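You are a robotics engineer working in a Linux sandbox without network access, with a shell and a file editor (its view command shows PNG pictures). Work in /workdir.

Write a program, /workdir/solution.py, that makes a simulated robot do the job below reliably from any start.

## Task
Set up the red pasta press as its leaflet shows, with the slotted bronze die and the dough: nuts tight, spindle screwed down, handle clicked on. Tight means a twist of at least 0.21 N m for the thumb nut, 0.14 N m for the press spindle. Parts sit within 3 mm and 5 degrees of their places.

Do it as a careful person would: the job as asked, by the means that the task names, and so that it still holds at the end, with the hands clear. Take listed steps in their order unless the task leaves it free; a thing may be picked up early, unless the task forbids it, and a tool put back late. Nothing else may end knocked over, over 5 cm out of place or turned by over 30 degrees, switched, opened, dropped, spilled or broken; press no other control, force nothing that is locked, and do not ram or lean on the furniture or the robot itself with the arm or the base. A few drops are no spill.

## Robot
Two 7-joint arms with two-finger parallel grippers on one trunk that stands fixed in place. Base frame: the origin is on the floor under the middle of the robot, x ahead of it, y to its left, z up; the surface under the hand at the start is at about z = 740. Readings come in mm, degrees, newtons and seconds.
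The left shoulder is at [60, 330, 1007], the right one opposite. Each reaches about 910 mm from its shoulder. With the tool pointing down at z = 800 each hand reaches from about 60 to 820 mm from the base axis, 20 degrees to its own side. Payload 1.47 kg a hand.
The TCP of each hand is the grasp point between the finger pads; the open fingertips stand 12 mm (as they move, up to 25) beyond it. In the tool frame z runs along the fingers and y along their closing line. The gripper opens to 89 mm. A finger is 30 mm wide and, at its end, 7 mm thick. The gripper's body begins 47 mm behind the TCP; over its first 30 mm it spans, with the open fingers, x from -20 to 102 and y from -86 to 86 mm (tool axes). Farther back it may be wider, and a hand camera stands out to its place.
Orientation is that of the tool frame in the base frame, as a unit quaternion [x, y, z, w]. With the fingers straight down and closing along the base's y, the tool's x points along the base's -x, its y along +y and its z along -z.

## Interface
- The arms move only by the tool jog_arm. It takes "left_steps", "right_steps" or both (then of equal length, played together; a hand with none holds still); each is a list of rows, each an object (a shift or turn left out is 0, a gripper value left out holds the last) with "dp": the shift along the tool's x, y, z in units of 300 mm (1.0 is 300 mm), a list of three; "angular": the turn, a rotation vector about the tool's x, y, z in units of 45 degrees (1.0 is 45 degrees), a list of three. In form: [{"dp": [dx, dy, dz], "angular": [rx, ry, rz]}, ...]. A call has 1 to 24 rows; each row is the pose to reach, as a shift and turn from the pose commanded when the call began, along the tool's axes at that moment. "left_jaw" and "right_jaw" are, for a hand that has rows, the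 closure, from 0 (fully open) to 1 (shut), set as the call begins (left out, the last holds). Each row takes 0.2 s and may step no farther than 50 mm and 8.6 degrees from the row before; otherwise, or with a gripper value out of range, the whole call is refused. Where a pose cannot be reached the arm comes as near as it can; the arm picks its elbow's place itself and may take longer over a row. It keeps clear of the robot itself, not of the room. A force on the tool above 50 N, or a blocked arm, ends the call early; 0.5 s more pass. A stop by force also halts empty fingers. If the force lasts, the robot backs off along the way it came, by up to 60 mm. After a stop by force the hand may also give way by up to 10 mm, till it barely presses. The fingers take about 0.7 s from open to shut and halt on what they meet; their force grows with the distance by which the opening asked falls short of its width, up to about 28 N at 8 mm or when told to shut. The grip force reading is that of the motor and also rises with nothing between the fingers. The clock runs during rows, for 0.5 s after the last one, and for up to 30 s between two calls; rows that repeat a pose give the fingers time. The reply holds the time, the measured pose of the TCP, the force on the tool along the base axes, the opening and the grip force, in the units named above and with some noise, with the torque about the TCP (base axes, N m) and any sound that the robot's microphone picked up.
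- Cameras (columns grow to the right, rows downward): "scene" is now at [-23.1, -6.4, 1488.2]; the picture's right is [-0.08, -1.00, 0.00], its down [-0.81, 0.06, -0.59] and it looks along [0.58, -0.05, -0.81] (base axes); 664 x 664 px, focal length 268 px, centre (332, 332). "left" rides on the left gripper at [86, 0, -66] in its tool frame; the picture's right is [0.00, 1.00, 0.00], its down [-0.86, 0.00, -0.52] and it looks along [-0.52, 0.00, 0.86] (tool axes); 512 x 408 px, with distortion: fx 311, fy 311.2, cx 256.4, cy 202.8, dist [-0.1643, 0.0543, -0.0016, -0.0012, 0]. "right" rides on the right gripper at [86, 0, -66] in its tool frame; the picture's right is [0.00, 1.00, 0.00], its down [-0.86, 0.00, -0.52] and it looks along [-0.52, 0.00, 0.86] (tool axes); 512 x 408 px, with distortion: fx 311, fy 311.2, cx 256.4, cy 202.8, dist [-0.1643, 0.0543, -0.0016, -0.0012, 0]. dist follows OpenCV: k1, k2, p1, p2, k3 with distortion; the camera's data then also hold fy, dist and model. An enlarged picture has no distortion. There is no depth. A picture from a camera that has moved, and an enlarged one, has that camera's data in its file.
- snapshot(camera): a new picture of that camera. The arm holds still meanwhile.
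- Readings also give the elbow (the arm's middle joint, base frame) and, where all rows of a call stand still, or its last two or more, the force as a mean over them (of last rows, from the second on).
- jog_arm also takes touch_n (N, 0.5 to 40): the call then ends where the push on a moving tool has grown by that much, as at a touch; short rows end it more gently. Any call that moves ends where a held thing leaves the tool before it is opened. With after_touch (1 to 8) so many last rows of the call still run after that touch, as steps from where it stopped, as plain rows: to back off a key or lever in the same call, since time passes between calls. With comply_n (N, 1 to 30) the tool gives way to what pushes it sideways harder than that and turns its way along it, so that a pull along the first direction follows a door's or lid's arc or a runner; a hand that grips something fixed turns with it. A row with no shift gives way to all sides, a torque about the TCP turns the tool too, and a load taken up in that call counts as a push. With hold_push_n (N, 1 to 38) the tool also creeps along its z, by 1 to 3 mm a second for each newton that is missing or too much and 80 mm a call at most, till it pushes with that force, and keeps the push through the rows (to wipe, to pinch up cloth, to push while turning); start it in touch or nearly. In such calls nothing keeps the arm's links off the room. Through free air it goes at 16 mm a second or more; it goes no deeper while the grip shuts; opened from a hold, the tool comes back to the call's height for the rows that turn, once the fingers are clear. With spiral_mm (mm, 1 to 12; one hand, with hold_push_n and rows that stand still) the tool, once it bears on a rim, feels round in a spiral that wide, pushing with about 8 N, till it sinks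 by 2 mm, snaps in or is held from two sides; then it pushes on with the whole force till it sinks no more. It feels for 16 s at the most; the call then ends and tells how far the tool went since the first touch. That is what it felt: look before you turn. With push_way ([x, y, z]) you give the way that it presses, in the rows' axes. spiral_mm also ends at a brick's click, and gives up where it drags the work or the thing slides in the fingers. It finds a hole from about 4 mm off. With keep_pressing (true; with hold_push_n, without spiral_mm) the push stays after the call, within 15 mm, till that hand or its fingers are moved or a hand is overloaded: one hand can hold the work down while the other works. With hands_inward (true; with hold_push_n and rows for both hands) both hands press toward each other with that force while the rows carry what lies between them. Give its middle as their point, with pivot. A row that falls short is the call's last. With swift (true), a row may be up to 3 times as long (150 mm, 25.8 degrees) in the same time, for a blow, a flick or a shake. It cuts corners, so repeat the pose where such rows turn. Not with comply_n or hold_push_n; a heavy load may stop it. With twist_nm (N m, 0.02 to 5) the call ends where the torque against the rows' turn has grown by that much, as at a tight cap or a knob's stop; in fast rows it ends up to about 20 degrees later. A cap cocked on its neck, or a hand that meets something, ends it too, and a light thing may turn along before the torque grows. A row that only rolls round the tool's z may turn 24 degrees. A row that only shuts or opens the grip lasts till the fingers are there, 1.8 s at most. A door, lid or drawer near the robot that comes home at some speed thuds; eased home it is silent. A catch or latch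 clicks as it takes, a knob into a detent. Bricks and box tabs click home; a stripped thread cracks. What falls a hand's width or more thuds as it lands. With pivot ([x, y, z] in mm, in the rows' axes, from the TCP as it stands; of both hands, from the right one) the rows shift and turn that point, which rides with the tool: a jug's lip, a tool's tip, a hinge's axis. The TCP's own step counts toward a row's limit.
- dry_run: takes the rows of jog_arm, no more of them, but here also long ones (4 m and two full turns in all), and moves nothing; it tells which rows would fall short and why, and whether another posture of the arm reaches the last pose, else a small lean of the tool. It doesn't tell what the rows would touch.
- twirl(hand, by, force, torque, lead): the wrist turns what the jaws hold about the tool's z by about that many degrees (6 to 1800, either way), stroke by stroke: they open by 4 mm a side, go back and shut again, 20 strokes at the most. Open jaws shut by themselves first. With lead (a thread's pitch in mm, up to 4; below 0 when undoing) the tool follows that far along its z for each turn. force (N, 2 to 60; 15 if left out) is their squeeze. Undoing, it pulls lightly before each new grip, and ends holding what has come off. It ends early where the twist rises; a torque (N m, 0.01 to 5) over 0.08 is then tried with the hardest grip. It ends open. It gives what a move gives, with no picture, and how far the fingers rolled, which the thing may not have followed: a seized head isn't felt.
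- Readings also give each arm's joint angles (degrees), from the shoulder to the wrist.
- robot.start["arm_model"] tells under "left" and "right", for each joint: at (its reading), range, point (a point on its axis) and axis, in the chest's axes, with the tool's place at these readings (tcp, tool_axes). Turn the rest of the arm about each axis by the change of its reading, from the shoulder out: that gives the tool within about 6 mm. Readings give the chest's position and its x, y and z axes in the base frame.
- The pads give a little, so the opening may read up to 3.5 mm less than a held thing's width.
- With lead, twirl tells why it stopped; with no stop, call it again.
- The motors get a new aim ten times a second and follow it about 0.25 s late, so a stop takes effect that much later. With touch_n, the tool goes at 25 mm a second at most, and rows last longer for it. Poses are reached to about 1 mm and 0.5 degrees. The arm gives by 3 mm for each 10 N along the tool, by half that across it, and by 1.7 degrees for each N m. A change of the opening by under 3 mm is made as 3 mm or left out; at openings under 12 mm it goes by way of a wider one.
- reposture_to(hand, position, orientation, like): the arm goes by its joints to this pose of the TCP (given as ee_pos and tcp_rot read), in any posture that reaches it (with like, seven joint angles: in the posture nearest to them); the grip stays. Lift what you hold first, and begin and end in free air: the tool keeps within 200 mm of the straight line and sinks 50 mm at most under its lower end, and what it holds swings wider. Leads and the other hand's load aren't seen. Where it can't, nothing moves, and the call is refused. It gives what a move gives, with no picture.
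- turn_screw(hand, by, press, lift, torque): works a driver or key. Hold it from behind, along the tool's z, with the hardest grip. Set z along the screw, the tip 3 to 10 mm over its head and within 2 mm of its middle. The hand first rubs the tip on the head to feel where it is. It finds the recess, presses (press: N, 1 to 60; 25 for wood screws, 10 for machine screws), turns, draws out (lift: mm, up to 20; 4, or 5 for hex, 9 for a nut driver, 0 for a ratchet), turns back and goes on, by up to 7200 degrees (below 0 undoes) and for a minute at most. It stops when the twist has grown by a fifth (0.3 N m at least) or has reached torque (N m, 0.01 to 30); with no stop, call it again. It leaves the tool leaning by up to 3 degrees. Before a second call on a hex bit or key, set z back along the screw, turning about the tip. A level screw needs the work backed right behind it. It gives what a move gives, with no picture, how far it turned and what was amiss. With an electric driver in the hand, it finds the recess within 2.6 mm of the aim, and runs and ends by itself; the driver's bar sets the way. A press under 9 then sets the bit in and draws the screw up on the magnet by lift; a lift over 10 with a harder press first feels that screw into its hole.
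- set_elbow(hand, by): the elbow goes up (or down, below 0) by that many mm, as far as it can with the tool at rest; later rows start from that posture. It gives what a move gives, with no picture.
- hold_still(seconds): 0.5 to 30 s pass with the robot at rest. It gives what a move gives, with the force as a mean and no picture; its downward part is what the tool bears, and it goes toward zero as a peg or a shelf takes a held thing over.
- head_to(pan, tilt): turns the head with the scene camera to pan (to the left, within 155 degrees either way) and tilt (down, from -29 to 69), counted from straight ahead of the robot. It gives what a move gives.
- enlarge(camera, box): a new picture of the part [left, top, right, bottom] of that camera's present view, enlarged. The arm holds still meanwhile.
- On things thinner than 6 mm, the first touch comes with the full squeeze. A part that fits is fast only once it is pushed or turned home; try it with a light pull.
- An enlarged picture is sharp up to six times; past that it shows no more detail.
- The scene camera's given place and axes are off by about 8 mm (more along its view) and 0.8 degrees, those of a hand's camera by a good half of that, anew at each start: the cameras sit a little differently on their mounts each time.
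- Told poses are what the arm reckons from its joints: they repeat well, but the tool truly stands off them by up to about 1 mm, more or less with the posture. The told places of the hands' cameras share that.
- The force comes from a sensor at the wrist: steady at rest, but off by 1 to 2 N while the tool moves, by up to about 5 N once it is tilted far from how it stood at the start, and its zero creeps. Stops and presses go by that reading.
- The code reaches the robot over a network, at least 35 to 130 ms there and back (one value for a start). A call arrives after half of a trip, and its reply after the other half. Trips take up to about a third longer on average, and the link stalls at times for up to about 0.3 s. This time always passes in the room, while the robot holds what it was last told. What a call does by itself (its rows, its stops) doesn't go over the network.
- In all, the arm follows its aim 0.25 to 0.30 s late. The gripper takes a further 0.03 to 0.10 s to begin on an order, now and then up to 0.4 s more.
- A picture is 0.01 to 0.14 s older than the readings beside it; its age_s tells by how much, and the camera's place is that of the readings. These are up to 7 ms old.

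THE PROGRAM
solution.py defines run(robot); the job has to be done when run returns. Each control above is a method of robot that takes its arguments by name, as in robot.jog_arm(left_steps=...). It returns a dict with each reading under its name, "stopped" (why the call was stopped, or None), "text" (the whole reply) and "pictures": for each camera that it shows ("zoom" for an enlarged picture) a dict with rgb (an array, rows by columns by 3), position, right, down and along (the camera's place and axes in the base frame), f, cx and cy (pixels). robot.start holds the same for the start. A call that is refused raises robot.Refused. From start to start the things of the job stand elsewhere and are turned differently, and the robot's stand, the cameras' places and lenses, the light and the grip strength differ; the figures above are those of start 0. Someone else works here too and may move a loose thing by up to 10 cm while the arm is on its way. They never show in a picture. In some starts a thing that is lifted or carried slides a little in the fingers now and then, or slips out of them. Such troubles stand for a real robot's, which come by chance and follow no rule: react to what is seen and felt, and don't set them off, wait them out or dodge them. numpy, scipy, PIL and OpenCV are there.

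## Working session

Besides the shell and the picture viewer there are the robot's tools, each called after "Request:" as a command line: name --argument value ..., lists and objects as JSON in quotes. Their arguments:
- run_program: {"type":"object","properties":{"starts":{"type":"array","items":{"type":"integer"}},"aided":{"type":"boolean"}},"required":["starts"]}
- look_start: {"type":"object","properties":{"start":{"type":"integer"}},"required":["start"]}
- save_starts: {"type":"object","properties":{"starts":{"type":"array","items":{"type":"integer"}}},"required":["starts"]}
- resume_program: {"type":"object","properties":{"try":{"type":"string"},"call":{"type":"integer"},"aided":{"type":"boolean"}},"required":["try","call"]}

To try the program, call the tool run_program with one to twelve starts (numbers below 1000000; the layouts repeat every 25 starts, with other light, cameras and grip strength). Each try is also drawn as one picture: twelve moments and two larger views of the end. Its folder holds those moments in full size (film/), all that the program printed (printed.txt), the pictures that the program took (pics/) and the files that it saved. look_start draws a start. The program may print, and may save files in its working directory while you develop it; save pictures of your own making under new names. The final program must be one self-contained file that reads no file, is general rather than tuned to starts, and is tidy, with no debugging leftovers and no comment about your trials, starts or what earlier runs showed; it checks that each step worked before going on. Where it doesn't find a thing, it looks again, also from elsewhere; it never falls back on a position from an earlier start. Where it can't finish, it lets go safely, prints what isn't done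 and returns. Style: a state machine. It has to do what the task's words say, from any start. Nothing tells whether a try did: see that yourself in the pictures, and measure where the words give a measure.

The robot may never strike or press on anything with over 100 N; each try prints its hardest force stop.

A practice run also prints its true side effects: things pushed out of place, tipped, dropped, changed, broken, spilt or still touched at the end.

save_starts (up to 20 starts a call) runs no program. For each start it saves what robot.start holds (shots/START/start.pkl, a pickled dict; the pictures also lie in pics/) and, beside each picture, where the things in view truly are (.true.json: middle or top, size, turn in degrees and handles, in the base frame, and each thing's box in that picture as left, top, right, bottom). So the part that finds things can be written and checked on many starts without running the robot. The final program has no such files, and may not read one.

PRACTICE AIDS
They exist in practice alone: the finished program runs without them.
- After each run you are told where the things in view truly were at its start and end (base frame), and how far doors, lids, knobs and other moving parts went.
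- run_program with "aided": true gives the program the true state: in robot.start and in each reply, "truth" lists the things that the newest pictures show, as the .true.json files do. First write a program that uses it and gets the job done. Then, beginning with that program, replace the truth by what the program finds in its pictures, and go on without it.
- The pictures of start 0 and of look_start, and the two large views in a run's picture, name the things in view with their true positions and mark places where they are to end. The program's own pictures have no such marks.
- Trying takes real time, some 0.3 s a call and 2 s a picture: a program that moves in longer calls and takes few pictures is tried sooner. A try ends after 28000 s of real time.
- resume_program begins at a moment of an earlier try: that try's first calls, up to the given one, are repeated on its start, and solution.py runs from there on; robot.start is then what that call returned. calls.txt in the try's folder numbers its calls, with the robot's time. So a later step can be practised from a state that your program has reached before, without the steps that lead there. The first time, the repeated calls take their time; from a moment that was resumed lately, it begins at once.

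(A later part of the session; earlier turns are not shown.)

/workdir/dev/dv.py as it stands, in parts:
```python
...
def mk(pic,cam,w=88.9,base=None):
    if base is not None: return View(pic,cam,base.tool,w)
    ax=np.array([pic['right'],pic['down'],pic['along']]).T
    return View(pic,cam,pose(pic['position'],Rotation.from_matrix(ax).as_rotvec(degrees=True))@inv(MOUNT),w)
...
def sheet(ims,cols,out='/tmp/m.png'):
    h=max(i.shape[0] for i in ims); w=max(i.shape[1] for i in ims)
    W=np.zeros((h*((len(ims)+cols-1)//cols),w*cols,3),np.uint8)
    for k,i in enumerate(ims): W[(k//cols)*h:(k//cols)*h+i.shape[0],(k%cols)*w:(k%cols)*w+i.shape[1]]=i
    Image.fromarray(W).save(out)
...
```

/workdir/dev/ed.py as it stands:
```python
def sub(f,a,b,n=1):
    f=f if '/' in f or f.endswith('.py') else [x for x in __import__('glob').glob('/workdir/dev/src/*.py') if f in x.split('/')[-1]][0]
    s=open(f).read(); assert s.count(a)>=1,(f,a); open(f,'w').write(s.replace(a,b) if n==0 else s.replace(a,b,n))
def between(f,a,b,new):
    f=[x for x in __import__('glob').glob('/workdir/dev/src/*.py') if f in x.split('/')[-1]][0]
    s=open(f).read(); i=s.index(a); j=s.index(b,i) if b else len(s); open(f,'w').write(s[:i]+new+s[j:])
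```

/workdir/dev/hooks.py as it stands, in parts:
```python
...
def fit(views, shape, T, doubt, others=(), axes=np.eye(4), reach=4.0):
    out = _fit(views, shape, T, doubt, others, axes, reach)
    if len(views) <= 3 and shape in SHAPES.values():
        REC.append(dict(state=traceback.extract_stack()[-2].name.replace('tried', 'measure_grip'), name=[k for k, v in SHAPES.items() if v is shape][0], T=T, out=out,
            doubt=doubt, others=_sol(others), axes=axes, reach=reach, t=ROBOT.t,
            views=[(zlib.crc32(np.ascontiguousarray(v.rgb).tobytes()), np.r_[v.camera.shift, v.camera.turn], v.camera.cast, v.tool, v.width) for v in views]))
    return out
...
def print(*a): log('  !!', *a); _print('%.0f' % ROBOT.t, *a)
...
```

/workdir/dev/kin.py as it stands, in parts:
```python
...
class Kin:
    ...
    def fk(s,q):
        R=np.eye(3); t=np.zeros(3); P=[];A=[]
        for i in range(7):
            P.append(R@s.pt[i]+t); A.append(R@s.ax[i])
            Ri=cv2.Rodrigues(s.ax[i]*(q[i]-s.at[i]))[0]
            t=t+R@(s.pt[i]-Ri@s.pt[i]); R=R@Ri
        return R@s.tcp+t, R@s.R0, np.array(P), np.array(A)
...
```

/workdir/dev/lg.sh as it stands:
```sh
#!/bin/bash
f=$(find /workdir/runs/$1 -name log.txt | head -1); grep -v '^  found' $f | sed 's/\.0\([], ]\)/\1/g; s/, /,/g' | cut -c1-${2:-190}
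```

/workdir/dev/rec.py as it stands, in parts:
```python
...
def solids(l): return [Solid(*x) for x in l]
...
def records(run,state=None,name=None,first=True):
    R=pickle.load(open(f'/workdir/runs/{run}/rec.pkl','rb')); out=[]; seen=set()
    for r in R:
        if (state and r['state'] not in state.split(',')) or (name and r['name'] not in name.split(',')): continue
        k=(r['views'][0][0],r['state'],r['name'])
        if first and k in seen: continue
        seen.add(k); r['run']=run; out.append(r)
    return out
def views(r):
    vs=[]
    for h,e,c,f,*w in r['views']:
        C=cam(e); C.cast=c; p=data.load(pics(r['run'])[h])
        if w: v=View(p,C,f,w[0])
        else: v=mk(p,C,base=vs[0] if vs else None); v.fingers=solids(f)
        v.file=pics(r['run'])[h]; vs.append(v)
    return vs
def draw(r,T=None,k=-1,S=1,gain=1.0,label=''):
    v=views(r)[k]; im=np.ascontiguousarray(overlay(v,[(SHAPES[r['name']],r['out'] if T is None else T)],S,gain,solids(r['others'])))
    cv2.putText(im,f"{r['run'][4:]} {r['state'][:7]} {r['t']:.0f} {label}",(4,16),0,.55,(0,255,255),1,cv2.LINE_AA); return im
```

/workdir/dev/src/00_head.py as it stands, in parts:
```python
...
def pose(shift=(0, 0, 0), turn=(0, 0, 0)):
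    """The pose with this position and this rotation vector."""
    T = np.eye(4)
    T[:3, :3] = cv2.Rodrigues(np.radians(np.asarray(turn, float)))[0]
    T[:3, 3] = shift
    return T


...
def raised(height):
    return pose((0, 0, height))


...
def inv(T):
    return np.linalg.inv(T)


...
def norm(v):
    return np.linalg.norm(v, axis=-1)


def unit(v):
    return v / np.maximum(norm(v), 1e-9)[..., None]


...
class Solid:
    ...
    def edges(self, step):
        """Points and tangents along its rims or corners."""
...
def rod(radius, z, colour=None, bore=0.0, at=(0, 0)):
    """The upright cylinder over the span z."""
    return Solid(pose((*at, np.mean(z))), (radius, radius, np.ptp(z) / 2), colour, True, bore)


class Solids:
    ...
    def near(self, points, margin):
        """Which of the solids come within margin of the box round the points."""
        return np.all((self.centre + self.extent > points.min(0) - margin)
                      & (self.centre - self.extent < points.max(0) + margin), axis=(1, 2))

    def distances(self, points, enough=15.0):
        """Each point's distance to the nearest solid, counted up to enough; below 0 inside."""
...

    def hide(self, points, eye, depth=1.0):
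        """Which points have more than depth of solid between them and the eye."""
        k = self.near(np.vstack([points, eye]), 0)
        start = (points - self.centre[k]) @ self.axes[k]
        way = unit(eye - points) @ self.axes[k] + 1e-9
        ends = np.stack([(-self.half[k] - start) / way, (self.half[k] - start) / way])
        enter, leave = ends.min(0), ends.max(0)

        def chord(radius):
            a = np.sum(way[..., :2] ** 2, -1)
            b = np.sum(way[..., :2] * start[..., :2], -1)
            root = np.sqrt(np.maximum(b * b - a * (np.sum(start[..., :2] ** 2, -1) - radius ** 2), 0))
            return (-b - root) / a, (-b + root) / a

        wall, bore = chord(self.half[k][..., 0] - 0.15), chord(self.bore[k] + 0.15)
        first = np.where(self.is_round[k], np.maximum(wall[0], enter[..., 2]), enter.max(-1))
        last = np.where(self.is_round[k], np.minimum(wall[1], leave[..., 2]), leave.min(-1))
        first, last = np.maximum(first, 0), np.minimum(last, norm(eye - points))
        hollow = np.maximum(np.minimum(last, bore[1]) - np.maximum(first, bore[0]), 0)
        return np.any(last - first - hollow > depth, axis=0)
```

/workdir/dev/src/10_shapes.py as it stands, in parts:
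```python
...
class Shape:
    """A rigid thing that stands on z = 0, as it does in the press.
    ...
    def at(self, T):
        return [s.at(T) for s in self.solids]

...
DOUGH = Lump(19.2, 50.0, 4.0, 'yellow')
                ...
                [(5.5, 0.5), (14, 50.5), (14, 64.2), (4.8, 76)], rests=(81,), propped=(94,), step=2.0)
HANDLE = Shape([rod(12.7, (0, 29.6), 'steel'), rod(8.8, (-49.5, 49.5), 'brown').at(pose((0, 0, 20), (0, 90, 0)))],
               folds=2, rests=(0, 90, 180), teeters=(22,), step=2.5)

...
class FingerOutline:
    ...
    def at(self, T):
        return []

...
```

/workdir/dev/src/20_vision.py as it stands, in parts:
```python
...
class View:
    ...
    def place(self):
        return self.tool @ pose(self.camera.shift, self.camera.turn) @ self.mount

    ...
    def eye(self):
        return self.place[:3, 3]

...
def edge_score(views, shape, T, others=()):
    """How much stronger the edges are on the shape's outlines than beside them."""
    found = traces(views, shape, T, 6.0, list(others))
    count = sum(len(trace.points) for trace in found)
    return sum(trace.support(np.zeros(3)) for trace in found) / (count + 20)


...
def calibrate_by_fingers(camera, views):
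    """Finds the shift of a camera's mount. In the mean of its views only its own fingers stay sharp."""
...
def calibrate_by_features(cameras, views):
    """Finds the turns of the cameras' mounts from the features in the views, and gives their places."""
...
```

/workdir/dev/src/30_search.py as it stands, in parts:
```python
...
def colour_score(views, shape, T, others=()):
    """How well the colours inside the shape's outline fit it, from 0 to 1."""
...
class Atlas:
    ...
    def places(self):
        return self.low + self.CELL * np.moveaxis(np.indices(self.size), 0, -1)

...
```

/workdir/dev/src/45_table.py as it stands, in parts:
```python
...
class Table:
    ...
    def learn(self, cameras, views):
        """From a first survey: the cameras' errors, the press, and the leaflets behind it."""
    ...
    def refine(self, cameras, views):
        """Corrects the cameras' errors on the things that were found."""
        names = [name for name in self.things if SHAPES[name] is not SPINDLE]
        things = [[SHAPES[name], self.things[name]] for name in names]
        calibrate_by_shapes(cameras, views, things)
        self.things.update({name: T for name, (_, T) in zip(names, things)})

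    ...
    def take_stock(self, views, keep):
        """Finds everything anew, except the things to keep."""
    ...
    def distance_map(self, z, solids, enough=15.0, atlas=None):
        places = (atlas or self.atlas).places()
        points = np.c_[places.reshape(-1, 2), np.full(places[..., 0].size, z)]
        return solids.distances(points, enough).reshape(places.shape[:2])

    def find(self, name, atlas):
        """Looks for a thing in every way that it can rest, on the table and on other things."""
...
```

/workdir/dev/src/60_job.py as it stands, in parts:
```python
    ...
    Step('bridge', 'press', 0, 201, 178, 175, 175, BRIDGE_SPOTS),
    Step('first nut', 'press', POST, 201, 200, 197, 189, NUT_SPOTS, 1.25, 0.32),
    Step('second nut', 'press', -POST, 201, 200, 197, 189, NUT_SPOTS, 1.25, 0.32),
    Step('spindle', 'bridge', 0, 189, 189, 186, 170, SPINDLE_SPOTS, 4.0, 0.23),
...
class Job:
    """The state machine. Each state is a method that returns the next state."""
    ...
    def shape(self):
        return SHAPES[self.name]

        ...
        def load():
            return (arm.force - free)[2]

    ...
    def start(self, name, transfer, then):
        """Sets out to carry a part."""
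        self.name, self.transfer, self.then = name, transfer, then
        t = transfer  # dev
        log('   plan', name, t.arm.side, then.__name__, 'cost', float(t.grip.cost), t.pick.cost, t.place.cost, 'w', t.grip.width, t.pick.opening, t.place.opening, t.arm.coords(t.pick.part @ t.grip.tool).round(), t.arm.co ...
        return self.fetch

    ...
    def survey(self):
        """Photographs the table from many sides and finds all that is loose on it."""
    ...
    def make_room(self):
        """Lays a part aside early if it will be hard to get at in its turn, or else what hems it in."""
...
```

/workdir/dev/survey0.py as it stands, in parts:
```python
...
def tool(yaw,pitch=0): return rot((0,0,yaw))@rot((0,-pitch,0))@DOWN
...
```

```bash
cd /workdir/dev; echo == 7; ./lg.sh 027_start7 130 | sed -n '/plan dough/,/plan piston/p' | grep -v 'fasten\|choose\|make_room\|recover\|survey\|in press'; echo == 1; ./lg.sh 027_start1 130 | sed -n '/plan dough/,/plan piston/p' | grep -v 'fasten\|choose\|make_room\|recover\|survey\|in press'; echo == 12; ./lg.sh 027_start12 330 | grep -B5 -A1 'passed its limit at\|was blocked\|sit right' | grep -v '!!\|recover' | cut -c1-300
```

```text
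== 7
   plan dough left seat cost 0 0.54 0.55 w 39 55 55 [706,111,796,-3,-8,160] [639,-58,924,-4,-7,150]
306.8 fetch dough  [call 127]
   look 0.37 [-1.04,-0.25,0] [-0,-0,-0]
   false alarm 34.3
   grasp 1.28 w 34.3 0.7 [0.1,0.2,-0.5]
  !! dough: the fingers did not shut on it
   plan dough left seat cost 0 0.54 0.55 w 39 55 55 [707,111,796,-3,-8,160] [639,-58,924,-4,-7,150]
392.7 fetch dough  [call 170]
   look 0.2 [-0.81,0.8,-0] [-0,-0,0]
   text: ['t: 438.5',"left joints allow a turn about the tool's z of: [200,-200]",'stopped in row 4 (left hand): the held thing le
  !! dough: stopped in row 4 (left hand): the held thing left the tool; the commanded pose is now the measured one
   plan dough left seat cost 0.6 0.73 0.97 w 39 55 55 [711,109,796,8,1,100] [640,-57,924,-8,-1,280]
504.9 fetch dough  [call 211]
   look 0.23 [-0.56,0.86,-0] [0,-0,-0]
   text: ['t: 554.3',"left joints allow a turn about the tool's z of: [130,-230]",'stopped in row 4 (left hand): the held thing le
  !! dough: stopped in row 4 (left hand): the held thing left the tool; the commanded pose is now the measured one
   plan dough left seat cost 0.95 0.75 0.97 w 39 55 55 [713,113,796,-6,5,230] [640,-57,924,-8,-1,280]
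626.3 fetch dough  [call 254]
   look 0.28 [-0.7,-0.99,-0] [-0,0,0]
   grasp 0.37 w 34.3 2.5 [0.8,-0.3,1]
675.2 seat dough  [call 263]
   seat (0,0) [0.19,-0.11]
   false alarm 34.3
   touch 0.19 [0.6,0.2,0.5]
698.2 check dough  [call 276]
   check 0.55 [0,0,0] 0.0
   plan piston right seat cost 0 0 0.02 w 20 36 36 [500,-168,783,0,0,200] [641,-60,925,-0,0,200]
== 1
   plan dough left seat cost 0 0.01 0.01 w 39 55 55 [719,142,796,0,-0,161] [640,40,924,0,0,150]
185 fetch dough  [call 85]
   look 0.36 [-0.78,0.66,-0] [-0,0,0]
   text: ['t: 202.5',"left joints allow a turn about the tool's z of: [180,-200]",'stopped in row 4 (left hand): the held thing le
  !! dough: stopped in row 4 (left hand): the held thing left the tool; the commanded pose is now the measured one
   plan dough left seat cost 0 0.01 0.01 w 39 55 55 [719,142,796,0,0,161] [640,40,924,0,0,150]
268.7 fetch dough  [call 127]
   look 0.25 [-0.47,1.24,-0] [-0,0,0]
   false alarm 34.4
   grasp 0.36 w 34.4 2.1 [0,0.1,0.2]
317.7 seat dough  [call 136]
   seat (0,0) [-0.41,0.02]
   touch -0.4 [0,0.1,0]
341.7 check dough  [call 150]
   check 0.43 [0,0,0] -0.0
   plan piston left seat cost 0 0 0.01 w 20 36 36 [406,-58,783,0,0,131] [640,40,925,0,0,150]
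== 12
   in hand 0.37 0.37 [-0,0.03,-0] [-0.01,-0.13,-0] w 27.1 [0.2,0.1,-1.1]
   seat (2.4,0) [0.46,0.17]
   touch -0.57 [0.4,-0.6,1.3]
   stroke 76.06 False 196.43 [1.9,-2,-0.3] [-0.05,0.1,0] -> [6.3,-6.7,-1.9] [0.02,-0.1,0.05] 
   pull -0.58 [6.4,-6.3,-3.2]
   text: ['t: 481.8',"left joints allow a turn about the tool's z of: [90,-280]",'stops so far: 1,the hardest at 52 N','stopped in row 12 (left hand): the force on the tool passed its limit at 52 N (the readings are from after the stop); the commanded pose is now the measured one'] [19.2,31.8,2.1,72
--
   touch -0.4 [0.1,0,0.8]
   stroke 89.94 False 196.6 [-0.7,-0.6,0.3] [0.06,-0.07,-0.01] -> [5.5,2.1,-0.1] [0.1,-0.22,0.03] 
   pull -0.6 [6,2.6,-2]
   in hand 0.36 0.36 [0.15,0.16,0] [0.04,0.57,-0] w 27.1 [12.6,8,-25.3]
   seat (1.2,0) [-1.07,0.61]
   text: ['t: 884.4',"right joints allow a turn about the tool's z of: [120,-250]",'stops so far: 2,the hardest at 52 N','stopped in row 6 (right hand): the arm was blocked; the commanded pose is now the measured one'] [28.7,44,-0.1,53.6,0.2,84,58.2]
--
   stroke 299.74 False 177.55 [2.8,0.8,0.7] [-0.02,0.01,-0.03] -> [3.7,0.9,0.7] [-0.03,0.04,-0.02] 
   stroke 155.07 True 174.22 [0.1,2.6,1.1] [-0.02,0.2,-0.05] -> [1.1,1.4,0.4] [-0.03,0.05,-0.3] 
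   stroke 1.59 True 172.5 [2.1,0.7,0.8] [0,0.05,-0.03] -> [1.7,1.1,0.8] [0.05,0.09,-0.3] 
1777.6 check spindle  [call 794]
   check 0.35 [-0.08,-2.8,0] 0.0
```

```bash
cd /workdir/dev; cat kin.py | head -30; grep -h 'text:.*left the tool' /workdir/runs/0*/log.txt | grep -v 'row [3-5] ' | sed 's/.*\(t: [0-9.]*\).*\(row [0-9]* ([a-z]*\).*\] \(\[.*\)/\1 \2 \3/' | head -20
```

```text
import numpy as np, pickle
from scipy.spatial.transform import Rotation as Rot
import cv2
class Kin:
    def __init__(s, m, chest):
        s.at=np.radians(m['at']); s.lim=np.radians(m['range']); s.pt=np.array(m['point'])+chest; s.ax=np.array(m['axis']); s.ax/=np.linalg.norm(s.ax,axis=1)[:,None]
        s.tcp=np.array(m['tcp'])+chest; s.R0=np.array(m['tool_axes']).T
    def fk(s,q):
        R=np.eye(3); t=np.zeros(3); P=[];A=[]
        for i in range(7):
            P.append(R@s.pt[i]+t); A.append(R@s.ax[i])
            Ri=cv2.Rodrigues(s.ax[i]*(q[i]-s.at[i]))[0]
            t=t+R@(s.pt[i]-Ri@s.pt[i]); R=R@Ri
        return R@s.tcp+t, R@s.R0, np.array(P), np.array(A)
    def ik(s,p,R,q,it=60):
        q=np.array(q,float)
        for k in range(it):
            p0,R0,P,A=s.fk(q)
            e=np.r_[p-p0, 200*cv2.Rodrigues(R@R0.T)[0].ravel()]
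            if np.linalg.norm(e)<0.2: break
            J=np.r_[np.cross(A,p0-P).T,200*A.T]
            dq=J.T@np.linalg.solve(J@J.T+25*np.eye(6),e)
            dq*=min(1,0.3/np.abs(dq).max())
            q=np.clip(q+dq,s.lim[:,0],s.lim[:,1])
        return q,np.linalg.norm(e)
   text: ['t: 116.2', "left joints allow a turn about the tool's z of: [100.0, -280.0]", 'stopped in row 17 (left hand): the held thing left the tool; the commanded pose is now the measured one']
   text: ['t: 449.2', "right joints allow a turn about the tool's z of: [160.0, -190.0]", 'stopped in row 11 (right hand): the held thing left the tool; the commanded pose is now the measured one']
t: 263.2 row 17 (left [11.4, 48.7, 15.5, 37.3, -12.4, 91.7, 0.9]
t: 525.7 row 18 (right [45.6, 47.2, -16.2, 37.3, 12.5, 94.2, -4.4]
t: 342.7 row 14 (left [24.1, 28.3, -6.7, 76.1, 10.6, 73.9, -78.9]
t: 726.9 row 17 (right [47.4, 46.6, -38.9, 52.2, 27.0, 87.9, 47.5]
t: 463.9 row 15 (left [27.1, 30.7, -7.6, 71.3, 4.7, 77.3, -70.8]
t: 1275.2 row 16 (left [0.2, 7.3, 26.6, 117.0, 0.1, 15.3, -5.0]
t: 342.8 row 17 (left [36.9, 32.8, -22.9, 70.4, 13.7, 79.0, -74.6]
t: 977.1 row 12 (right [30.4, 42.9, -3.8, 51.4, 2.8, 86.3, 83.9]
t: 1336.2 row 6 (right [40.7, 44.2, 14.2, 91.2, -67.2, 40.1, -78.3]
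t: 457.2 row 16 (left [16.9, 26.6, 0.9, 77.6, 0.0, 75.1, -63.2]
t: 383.1 row 11 (left [8.3, 46.9, 32.4, 51.9, -22.5, 80.4, -6.2]
t: 342.2 row 17 (left [35.7, 32.1, -20.9, 70.9, 12.3, 78.4, -74.6]
t: 737.8 row 18 (right [25.7, 42.6, 5.8, 52.5, -4.3, 85.6, 60.4]
t: 832.2 row 18 (right [33.0, 43.9, -7.7, 49.9, 5.6, 86.2, 56.7]
t: 1223.5 row 13 (right [45.8, 35.5, -39.0, 71.6, 22.0, 80.3, 68.5]
t: 170.6 row 20 (right [36.2, 44.9, 1.0, 43.0, -1.0, 88.4, -13.2]
```

View /workdir/runs/027_start9/film.png

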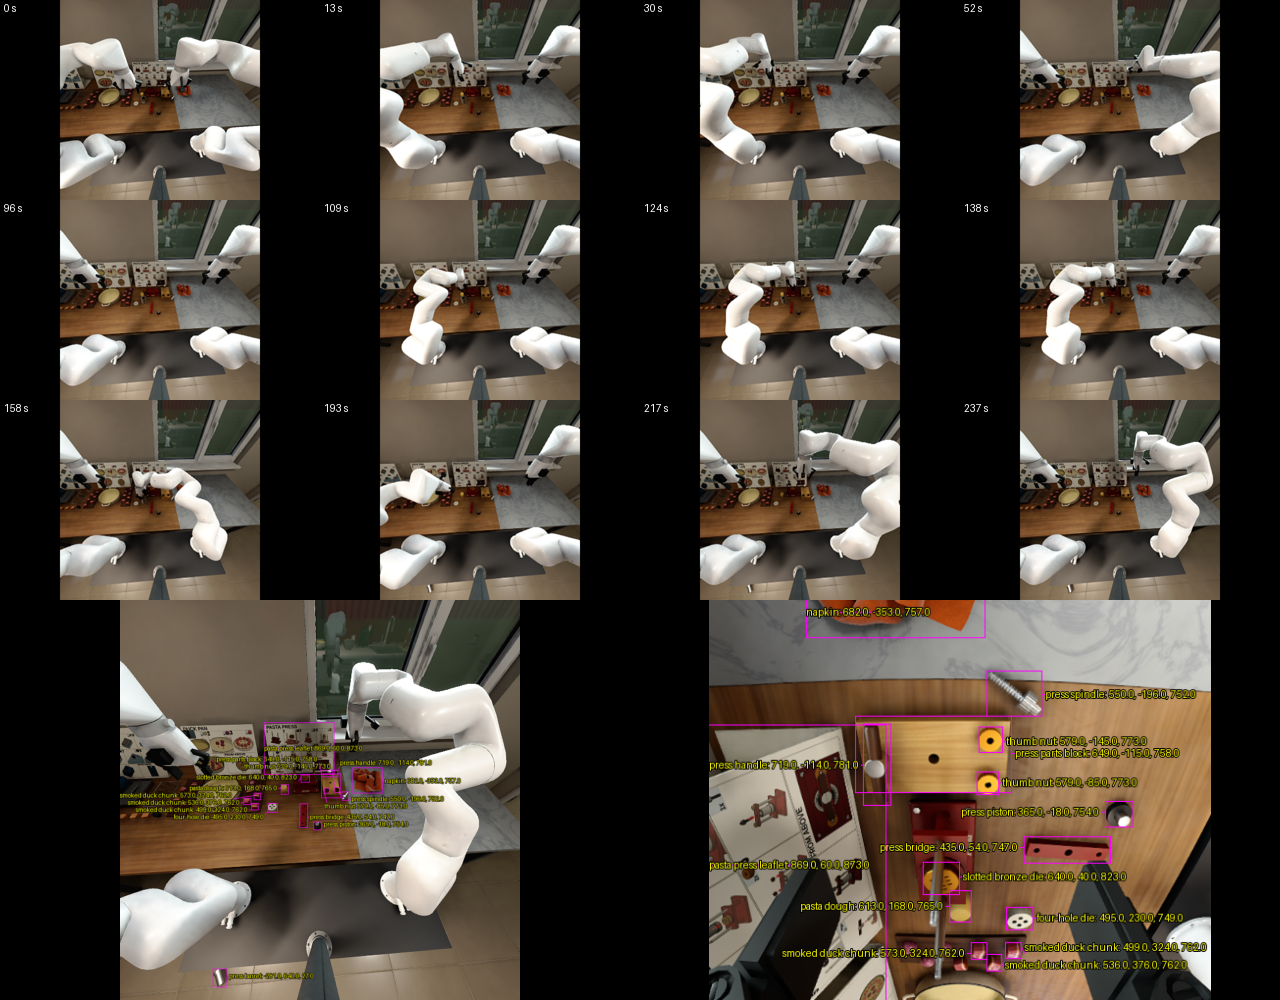

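```bash
cd /workdir/dev; cat > t31.py <<'E'
from kin import *
S=pickle.load(open('/workdir/shots/0/start.pkl','rb'))
for side,q,tag in (('left',[11.4, 48.7, 15.5, 37.3, -12.4, 91.7, 0.9],'barrel from 709,132,799'),('right',[45.6, 47.2, -16.2, 37.3, 12.5, 94.2, -4.4],'dough from 573,97,796'),('right',[36.2, 44.9, 1.0, 43.0, -1.0, 88.4, -13.2],'barrel from 523,142,799'),('left',[44.1,47.4,-16,64.6,14.3,80.4,-13.5],'blocked'),('left',[0.2, 7.3, 26.6, 117.0, 0.1, 15.3, -5.0],'spindle')):
    K=Kin(S['arm_model'][side],np.array(S['chest position'])); print(tag,K.fk(np.radians(q))[0].round())
E
python3 t31.py; ./lg.sh 027_start1 150 | grep -B8 -A8 't: 1275.2' | cut -c1-140; for s in 0 1 4 6 7 10 12; do ./lg.sh 027_start$s 100 | grep -A1 'check spindle\|check handle' | grep '   check' | tr '\n' ';'; echo; done
```

```text
barrel from 709,132,799 [ 710.  133. 1026.]
dough from 573,97,796 [ 573.   97. 1040.]
barrel from 523,142,799 [ 603.   72. 1026.]
blocked [568. -35. 863.]
spindle [ 627.   47. 1032.]
   in hand 0.28 0.37 [-2.02,-0.06,3.98] [0.01,1.23,0.01] w 27.6 [9.2,-3.4,-26.4]
1247 rethink spindle  [call 532]
1247 seat spindle  [call 532]
   in hand 0.4 0.4 [0.02,-0.03,-0] [0.01,0.22,0.01] w 27.6 [1,-0.2,-1.6]
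   seat (0,0) [-0.67,0.36]
   touch -0.56 [-0.5,0.4,1]
   stroke 89.83 False 185.44 [0.9,0.3,-0.5] [-0.03,0.09,-0.06] -> [6.8,-4.4,-0.4] [0.09,0.33,-0.01] 
   pull -1.34 [5.6,-3.7,-1.3]
   text: ['t: 1275.2',"left joints allow a turn about the tool's z of: [210,-190]",'stopped in row 16 (left hand): the held thing left the t
  !! spindle: stopped in row 16 (left hand): the held thing left the tool; the commanded pose is now the measured one
1275.2 recover spindle  [call 548]
1278 survey spindle  [call 550]
  in press 0.24 [-0.73,-0.42,15.46] [0.01,-0,1]
1337.5 fasten spindle  [call 581]
1337.5 screw spindle  [call 581]
   screw left 0 0 300 [640,39,982,-0,-0,300]
   grasp 0.35 w 27.6 27.6 [1,-0.2,-0.8]
   check 0.39 [-0.16,-0.98,0] 0.0;   check 0.27 [-1.13,0.72,0] 0.24;
   check 0.33 [-0.21,-1.06,0] 0.0;   check 0.29 [0.1,0.21,0] -0.1;
   check 0.38 [-0.73,0.07,0] -0.0;
   check 0.39 [0.02,-1.19,0] 0.0;   check 0.29 [-0.7,0.63,0] 0.44;
   check 0.43 [0.45,-0.15,-0] 0.0;   check 0.24 [-0.87,0.14,0] -0.01;
   check 0.4 [0.37,-1.94,0] 0.0;   check 0.3 [-0.78,1.32,0] -0.15;
   check 0.35 [-0.08,-2.8,0] 0.0;   check 0.29 [-0.9,0.51,0] -0.45;
```

```bash
cd /workdir/dev; export OMP_NUM_THREADS=1; cat > t31.py <<'E'
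from rec import *
ims=[]
for run,state,k in (('027_start4','measure_grip',0),('027_start0','measure_grip',0),('027_start4','fetch',0),('027_start0','check',0)):
    r=records(run,state,'handle')[k]; ims.append(draw(r))
sheet(ims,2)
for s in (0,1,4,6,7,10,12):
    r=[r for r in records(f'027_start{s}','seat','barrel')][0]; o=solids(r['others']); T=o[-1].place@raised(-25); v=views(r)
    q=[r for r in records(f'027_start{s}','check','barrel')][0]; w=views(q)
    print(s,round(float(colour_score(v[1:],DOUGH,T)),2),round(float(colour_score(w[:1],DOUGH,w[0].tool@inv(v[0].tool)@T)),2),end='; ')
E
python3 t31.py; cat t12.py
```

```text
0 0.63 0.03; 1 0.41 0.1; 4 0.49 0.01; 6 0.35 0.03; 7 0.43 0.12; 10 0.39 0.02; 12 0.38 0.01; from dv import *
class Fake:
    Refused=KeyError
    start=pickle.load(open('/workdir/shots/1/start.pkl','rb'))
def stock(s):
    S=data.survey(s); J=Job(Fake); C=[a.camera for a in J.arms]; vs=[mk(p,c) for k,c in zip(S,C) for p in S[k]]
    J.table.learn(C,vs); J.table.take_stock(vs,['press']); J.table.refine(C,vs)
    J.table.atlas.views=[]; J.table.atlas.levels={}
    pickle.dump((J.table.things,[(x.place,x.half) for x in J.table.fixed],J.table.clutter),open(f'/workdir/dev/stock{s}.pkl','wb'))
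if __name__=='__main__':
  import io,contextlib
  for s in map(int,sys.argv[1:]):
    t0=time.time(); f=io.StringIO()
    with contextlib.redirect_stdout(f): stock(s)
    th=pickle.load(open(f'/workdir/dev/stock{s}.pkl','rb'))[0]; tr=data.truth(s); line=''
    for l in f.getvalue().splitlines():
        n=[k for k in SHAPES if l.startswith('  found '+k+' ')][0]; sc=l.split(n)[1].split()[0]
        c=[t['centre'] for t in tr if n.split()[-1] in t['name'] and ('four' in t['name'])==(n=='spare die')]
        e=min(norm(moved(th[n],SHAPES[n].middle)-x) for x in c) if n in th and c and n not in('press','block') else 0
        line+=f" {n[:4]} {sc[1:]}"+(' MISSING' if n not in th else f' ERR{e:.0f}' if e>3 else '')
    print(s,line,'%.0fs'%(time.time()-t0),flush=True)
```

View /tmp/m.png

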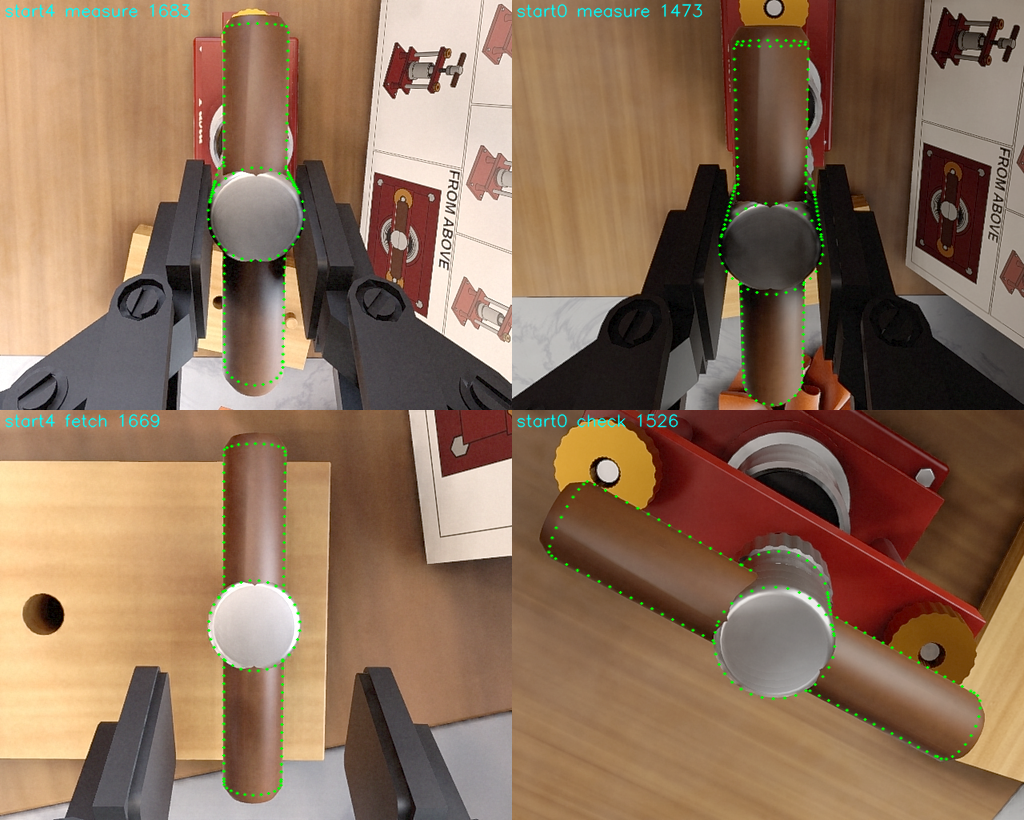

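```bash
cd /workdir/dev; export OMP_NUM_THREADS=1; cat > t31.py <<'E'
from rec import *
R=[]
for s in (0,1,4,6,7,10,12):
    for st in ('measure_grip','fetch'):
        r=records(f'027_start{s}',st,'handle')[0]; R.append((r,views(r),solids(r['others'])))
def mkh(hr,top,br,bz,L,tr,tz,er,eL):
    H=Shape([rod(hr,(0,top),'steel'),rod(br,(-L,L),'brown').at(pose((0,0,bz),(0,90,0)))],[(hr,0),(tr,tz)],folds=2,step=2.5)
    e=rod(er,(-eL,eL)).at(pose((0,0,bz),(0,90,0))).edges(2.5); H.points=np.vstack([H.points,e[0]]); H.tangents=np.vstack([H.tangents,e[1]]); return H
def ev(p,show=False):
    H=mkh(*p); sc=[]; d=[]
    for r,v,o in R:
        T=fit(v,H,r['T'],r['doubt'],o,r['axes'],2.5); sc.append(edge_score(v[1:],H,T,o))
        if r['state']!='fetch': d.append(((T[:3,3]-r['T'][:3,3])@v[0].tool[:3,:3])[0])
    if show: print(np.round(sc,2),np.round(d,1))
    return np.mean(sc)
p=[12.7,29.6,8.8,20,49.5,12.7,29.6,8.8,49.5]; print(ev(p,True))
p=[13,29.5,9,20,49.5,12.5,29.6,7,52]; best=ev(p,True); print(best)
for k,steps in ((2,(-.2,-.4)),(0,(-.2,)),(5,(-.6,.3,.5)),(6,(-.5,.4)),(7,(-1,1)),(8,(-.7,-1.4)),(3,(-.5,.5))):
    for s in steps:
        q=list(p); q[k]+=s; e=ev(q)
        if e>best: best,bp=e,q
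    p=list(locals().get('bp',p)); print(k,p,round(best,3))
ev(p,True)
E
time python3 t31.py; /usr/bin/time -v python3 t12.py 11 2>&1 | grep 'Maximum res\|^11'
```

```text
[0.17 0.3  0.2  0.28 0.21 0.31 0.15 0.25 0.22 0.28 0.16 0.29 0.19 0.27] [-1.6  1.3  1.2  0.1  0.1 -0.3  0.3]
0.23486935
[0.21 0.3  0.17 0.3  0.23 0.33 0.17 0.28 0.2  0.29 0.19 0.3  0.19 0.29] [-0.4  0.6  1.  -0.6 -1.4 -1.1 -0.3]
0.24599682
2 [13, 29.5, 8.8, 20, 49.5, 12.5, 29.6, 7, 52] 0.246
0 [13, 29.5, 8.8, 20, 49.5, 12.5, 29.6, 7, 52] 0.246
5 [13, 29.5, 8.8, 20, 49.5, 12.5, 29.6, 7, 52] 0.246
6 [13, 29.5, 8.8, 20, 49.5, 12.5, 29.1, 7, 52] 0.247
7 [13, 29.5, 8.8, 20, 49.5, 12.5, 29.1, 7, 52] 0.247
8 [13, 29.5, 8.8, 20, 49.5, 12.5, 29.1, 7, 52] 0.247
3 [13, 29.5, 8.8, 20.5, 49.5, 12.5, 29.1, 7, 52] 0.249
[0.21 0.3  0.18 0.3  0.24 0.33 0.18 0.28 0.21 0.29 0.19 0.3  0.18 0.29] [-0.3  1.   0.8 -0.5 -1.  -0.9 -0.4]
real	0m16.440s
user	0m16.024s
sys	0m0.263s
```

```bash
cd /workdir/dev; export OMP_NUM_THREADS=1; python3 - <<'E'
from ed import *
sub('shapes',"""HANDLE = Shape([rod(12.7, (0, 29.6), 'steel'), rod(8.8, (-49.5, 49.5), 'brown').at(pose((0, 0, 20), (0, 90, 0)))],
               folds=2,""","""BAR = pose((0, 0, 20.3), (0, 90, 0))
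HANDLE = Shape([rod(12.8, (0, 29.4), 'steel'), rod(8.8, (-49, 49), 'brown').at(BAR), rod(7, (-52, 52), 'brown').at(BAR)],
               folds=2,""")
E
cat > t32.py <<'E'
from t12 import *
import resource,io,contextlib
def mem(t): print(t,resource.getrusage(0).ru_maxrss//1024,'MB',file=sys.stderr)
mem('import')
S=data.survey(11); J=Job(Fake); C=[a.camera for a in J.arms]; vs=[mk(p,c) for k,c in zip(S,C) for p in S[k]]; mem('views')
with contextlib.redirect_stdout(io.StringIO()):
    t0=time.time(); J.table.learn(C,vs); mem('learn %.0f'%(time.time()-t0)); J.table.take_stock(vs,['press']); mem('stock %.0f %d'%(time.time()-t0,len(J.table.atlas.levels))); J.table.refine(C,vs); mem('refine')
    J.make_room(); mem('room %.0f'%(time.time()-t0))
    del J.table.things['barrel']; J.table.things['first nut']=raised(-300)@J.table.things['first nut']; J.table.find('second nut',J.table.atlas); mem('miss %.0f %d'%(time.time()-t0,len(J.table.atlas.levels)))
E
python3 t32.py
```

```text
import 99 MB
views 111 MB
learn 15 449 MB
stock 53 21 550 MB
refine 550 MB
room 56 550 MB
miss 59 21 550 MB
```

```bash
cd /workdir/dev; export OMP_NUM_THREADS=1; python3 - <<'E'
from ed import *
sub('table',"        return solids.distances(points, enough).reshape(places.shape[:2])","        return np.concatenate([solids.distances(strip, enough)\n                               for strip in np.array_split(points, 30)]).reshape(places.shape[:2])")
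E
python3 t32.py; cat > t33.py <<'E'
from t12 import *
import cProfile,pstats,io,contextlib
S=data.survey(11); J=Job(Fake); C=[a.camera for a in J.arms]; vs=[mk(p,c) for k,c in zip(S,C) for p in S[k]]
with contextlib.redirect_stdout(io.StringIO()):
    J.table.learn(C,vs); cProfile.run("J.table.take_stock(vs,['press'])",'/tmp/p')
s=io.StringIO(); pstats.Stats('/tmp/p',stream=s).sort_stats('cumtime').print_stats(16); print('\n'.join(l[:130] for l in s.getvalue().splitlines()[6:]))
E
python3 t33.py
```

```text
   ncalls  tottime  percall  cumtime  percall filename:lineno(function)
        1    0.000    0.000   38.248   38.248 {built-in method builtins.exec}
        1    0.000    0.000   38.248   38.248 <string>:1(<module>)
        1    0.001    0.001   38.248   38.248 /workdir/dev/src/45_table.py:55(take_stock)
       11    0.006    0.001   37.774    3.434 /workdir/dev/src/45_table.py:72(find)
      113    0.079    0.001   21.538    0.191 /workdir/dev/src/20_vision.py:141(fit)
      662    0.014    0.000   18.186    0.027 /workdir/dev/src/20_vision.py:119(traces)
     9930    0.043    0.000   18.171    0.002 /workdir/dev/src/20_vision.py:120(<genexpr>)
     9268    0.884    0.000   18.128    0.002 /workdir/dev/src/20_vision.py:76(__init__)
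    10920    0.351    0.000   14.310    0.001 /workdir/dev/src/20_vision.py:64(shows)
     9189    2.176    0.000   11.983    0.001 /workdir/dev/src/00_head.py:191(hide)
       14    0.141    0.010   10.994    0.785 /workdir/dev/src/30_search.py:98(candidates)
      296    2.531    0.009   10.795    0.036 /workdir/dev/src/30_search.py:77(scores)
    37488    0.961    0.000    8.138    0.000 /workdir/dev/src/30_search.py:56(level)
   249893    8.039    0.000    8.039    0.000 {method 'reduce' of 'numpy.ufunc' objects}
     7391    0.079    0.000    6.282    0.001 {built-in method builtins.sum}
    18378    2.176    0.000    5.645    0.000 /workdir/dev/src/00_head.py:199(chord)

import 99 MB
views 111 MB
learn 15 449 MB
stock 50 21 449 MB
refine 449 MB
room 53 449 MB
miss 56 21 449 MB
```

```bash
cd /workdir/dev; export OMP_NUM_THREADS=1; python3 - <<'E'
from ed import *
sub('head',"    return np.linalg.norm(v, axis=-1)","    return np.sqrt(np.einsum('...i,...i', v, v))")
between('head',"    def hide(self","",'''    def hide(self, points, eye, depth=1.0):
        """Which points have more than depth of solid between them and the eye."""
        k = self.near(np.vstack([points, eye]), 0)
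        start = np.moveaxis((points - self.centre[k]) @ self.axes[k], -1, 0).copy()
        way = np.moveaxis(unit(eye - points) @ self.axes[k] + 1e-9, -1, 0).copy()
        half = np.moveaxis(self.half[k], -1, 0)
        enter, leave = -start / way - np.abs(half / way), -start / way + np.abs(half / way)
        a, b, c = (u[0] * v[0] + u[1] * v[1] for u, v in ((way, way), (way, start), (start, start)))

        def chord(radius):
            root = np.sqrt(np.maximum(b * b - a * (c - radius ** 2), 0))
            return (-b - root) / a, (-b + root) / a

        wall, bore = chord(half[0] - 0.15), chord(self.bore[k] + 0.15)
        first = np.where(self.is_round[k], np.maximum(wall[0], enter[2]), enter.max(0))
        last = np.where(self.is_round[k], np.minimum(wall[1], leave[2]), leave.min(0))
        first, last = np.maximum(first, 0), np.minimum(last, norm(eye - points))
        hollow = np.maximum(np.minimum(last, bore[1]) - np.maximum(first, bore[0]), 0)
        return np.any(last - first - hollow > depth, axis=0)


''')
E
cat > t33.py <<'E'
from t12 import *
import cProfile,pstats,io,contextlib,resource
def mem(t): print(t,resource.getrusage(0).ru_maxrss//1024,'MB',file=sys.stderr)
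S=data.survey(11); J=Job(Fake); C=[a.camera for a in J.arms]; vs=[mk(p,c) for k,c in zip(S,C) for p in S[k]]
with contextlib.redirect_stdout(io.StringIO()):
    for c in C: calibrate_by_fingers(c,[v for v in vs if v.camera is c])
    mem('fingers'); calibrate_by_features(C,vs); mem('features')
    for c in C: c.shift=c.shift*0
    J.table.learn(C,vs); mem('learn'); cProfile.run("J.table.take_stock(vs,['press'])",'/tmp/p')
s=io.StringIO(); pstats.Stats('/tmp/p',stream=s).sort_stats('tottime').print_stats(10); print('\n'.join(l[:130] for l in s.getvalue().splitlines()[2:]))
E
python3 t33.py
```

```text
         9374852 function calls (9374842 primitive calls) in 29.272 seconds

   Ordered by: internal time
   List reduced from 261 to 10 due to restriction <10>

   ncalls  tottime  percall  cumtime  percall filename:lineno(function)
     2225    3.905    0.002    5.131    0.002 /workdir/dev/src/20_vision.py:112(support)
      296    2.573    0.009    7.443    0.025 /workdir/dev/src/30_search.py:77(scores)
     9182    1.873    0.000    4.018    0.000 /workdir/dev/src/00_head.py:191(hide)
    40727    1.699    0.000    4.288    0.000 /workdir/dev/src/20_vision.py:48(project)
    96779    1.317    0.000    1.317    0.000 {method 'reduce' of 'numpy.ufunc' objects}
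    18638    1.193    0.000    2.228    0.000 /workdir/dev/src/00_head.py:123(flanks)
    37488    0.954    0.000    4.645    0.000 /workdir/dev/src/30_search.py:56(level)
    22737    0.933    0.000    0.933    0.000 {remap}
     9268    0.820    0.000   13.784    0.001 /workdir/dev/src/20_vision.py:76(__init__)
   173119    0.687    0.000    0.687    0.000 {method 'astype' of 'numpy.ndarray' objects}

fingers 152 MB
features 182 MB
learn 448 MB
```

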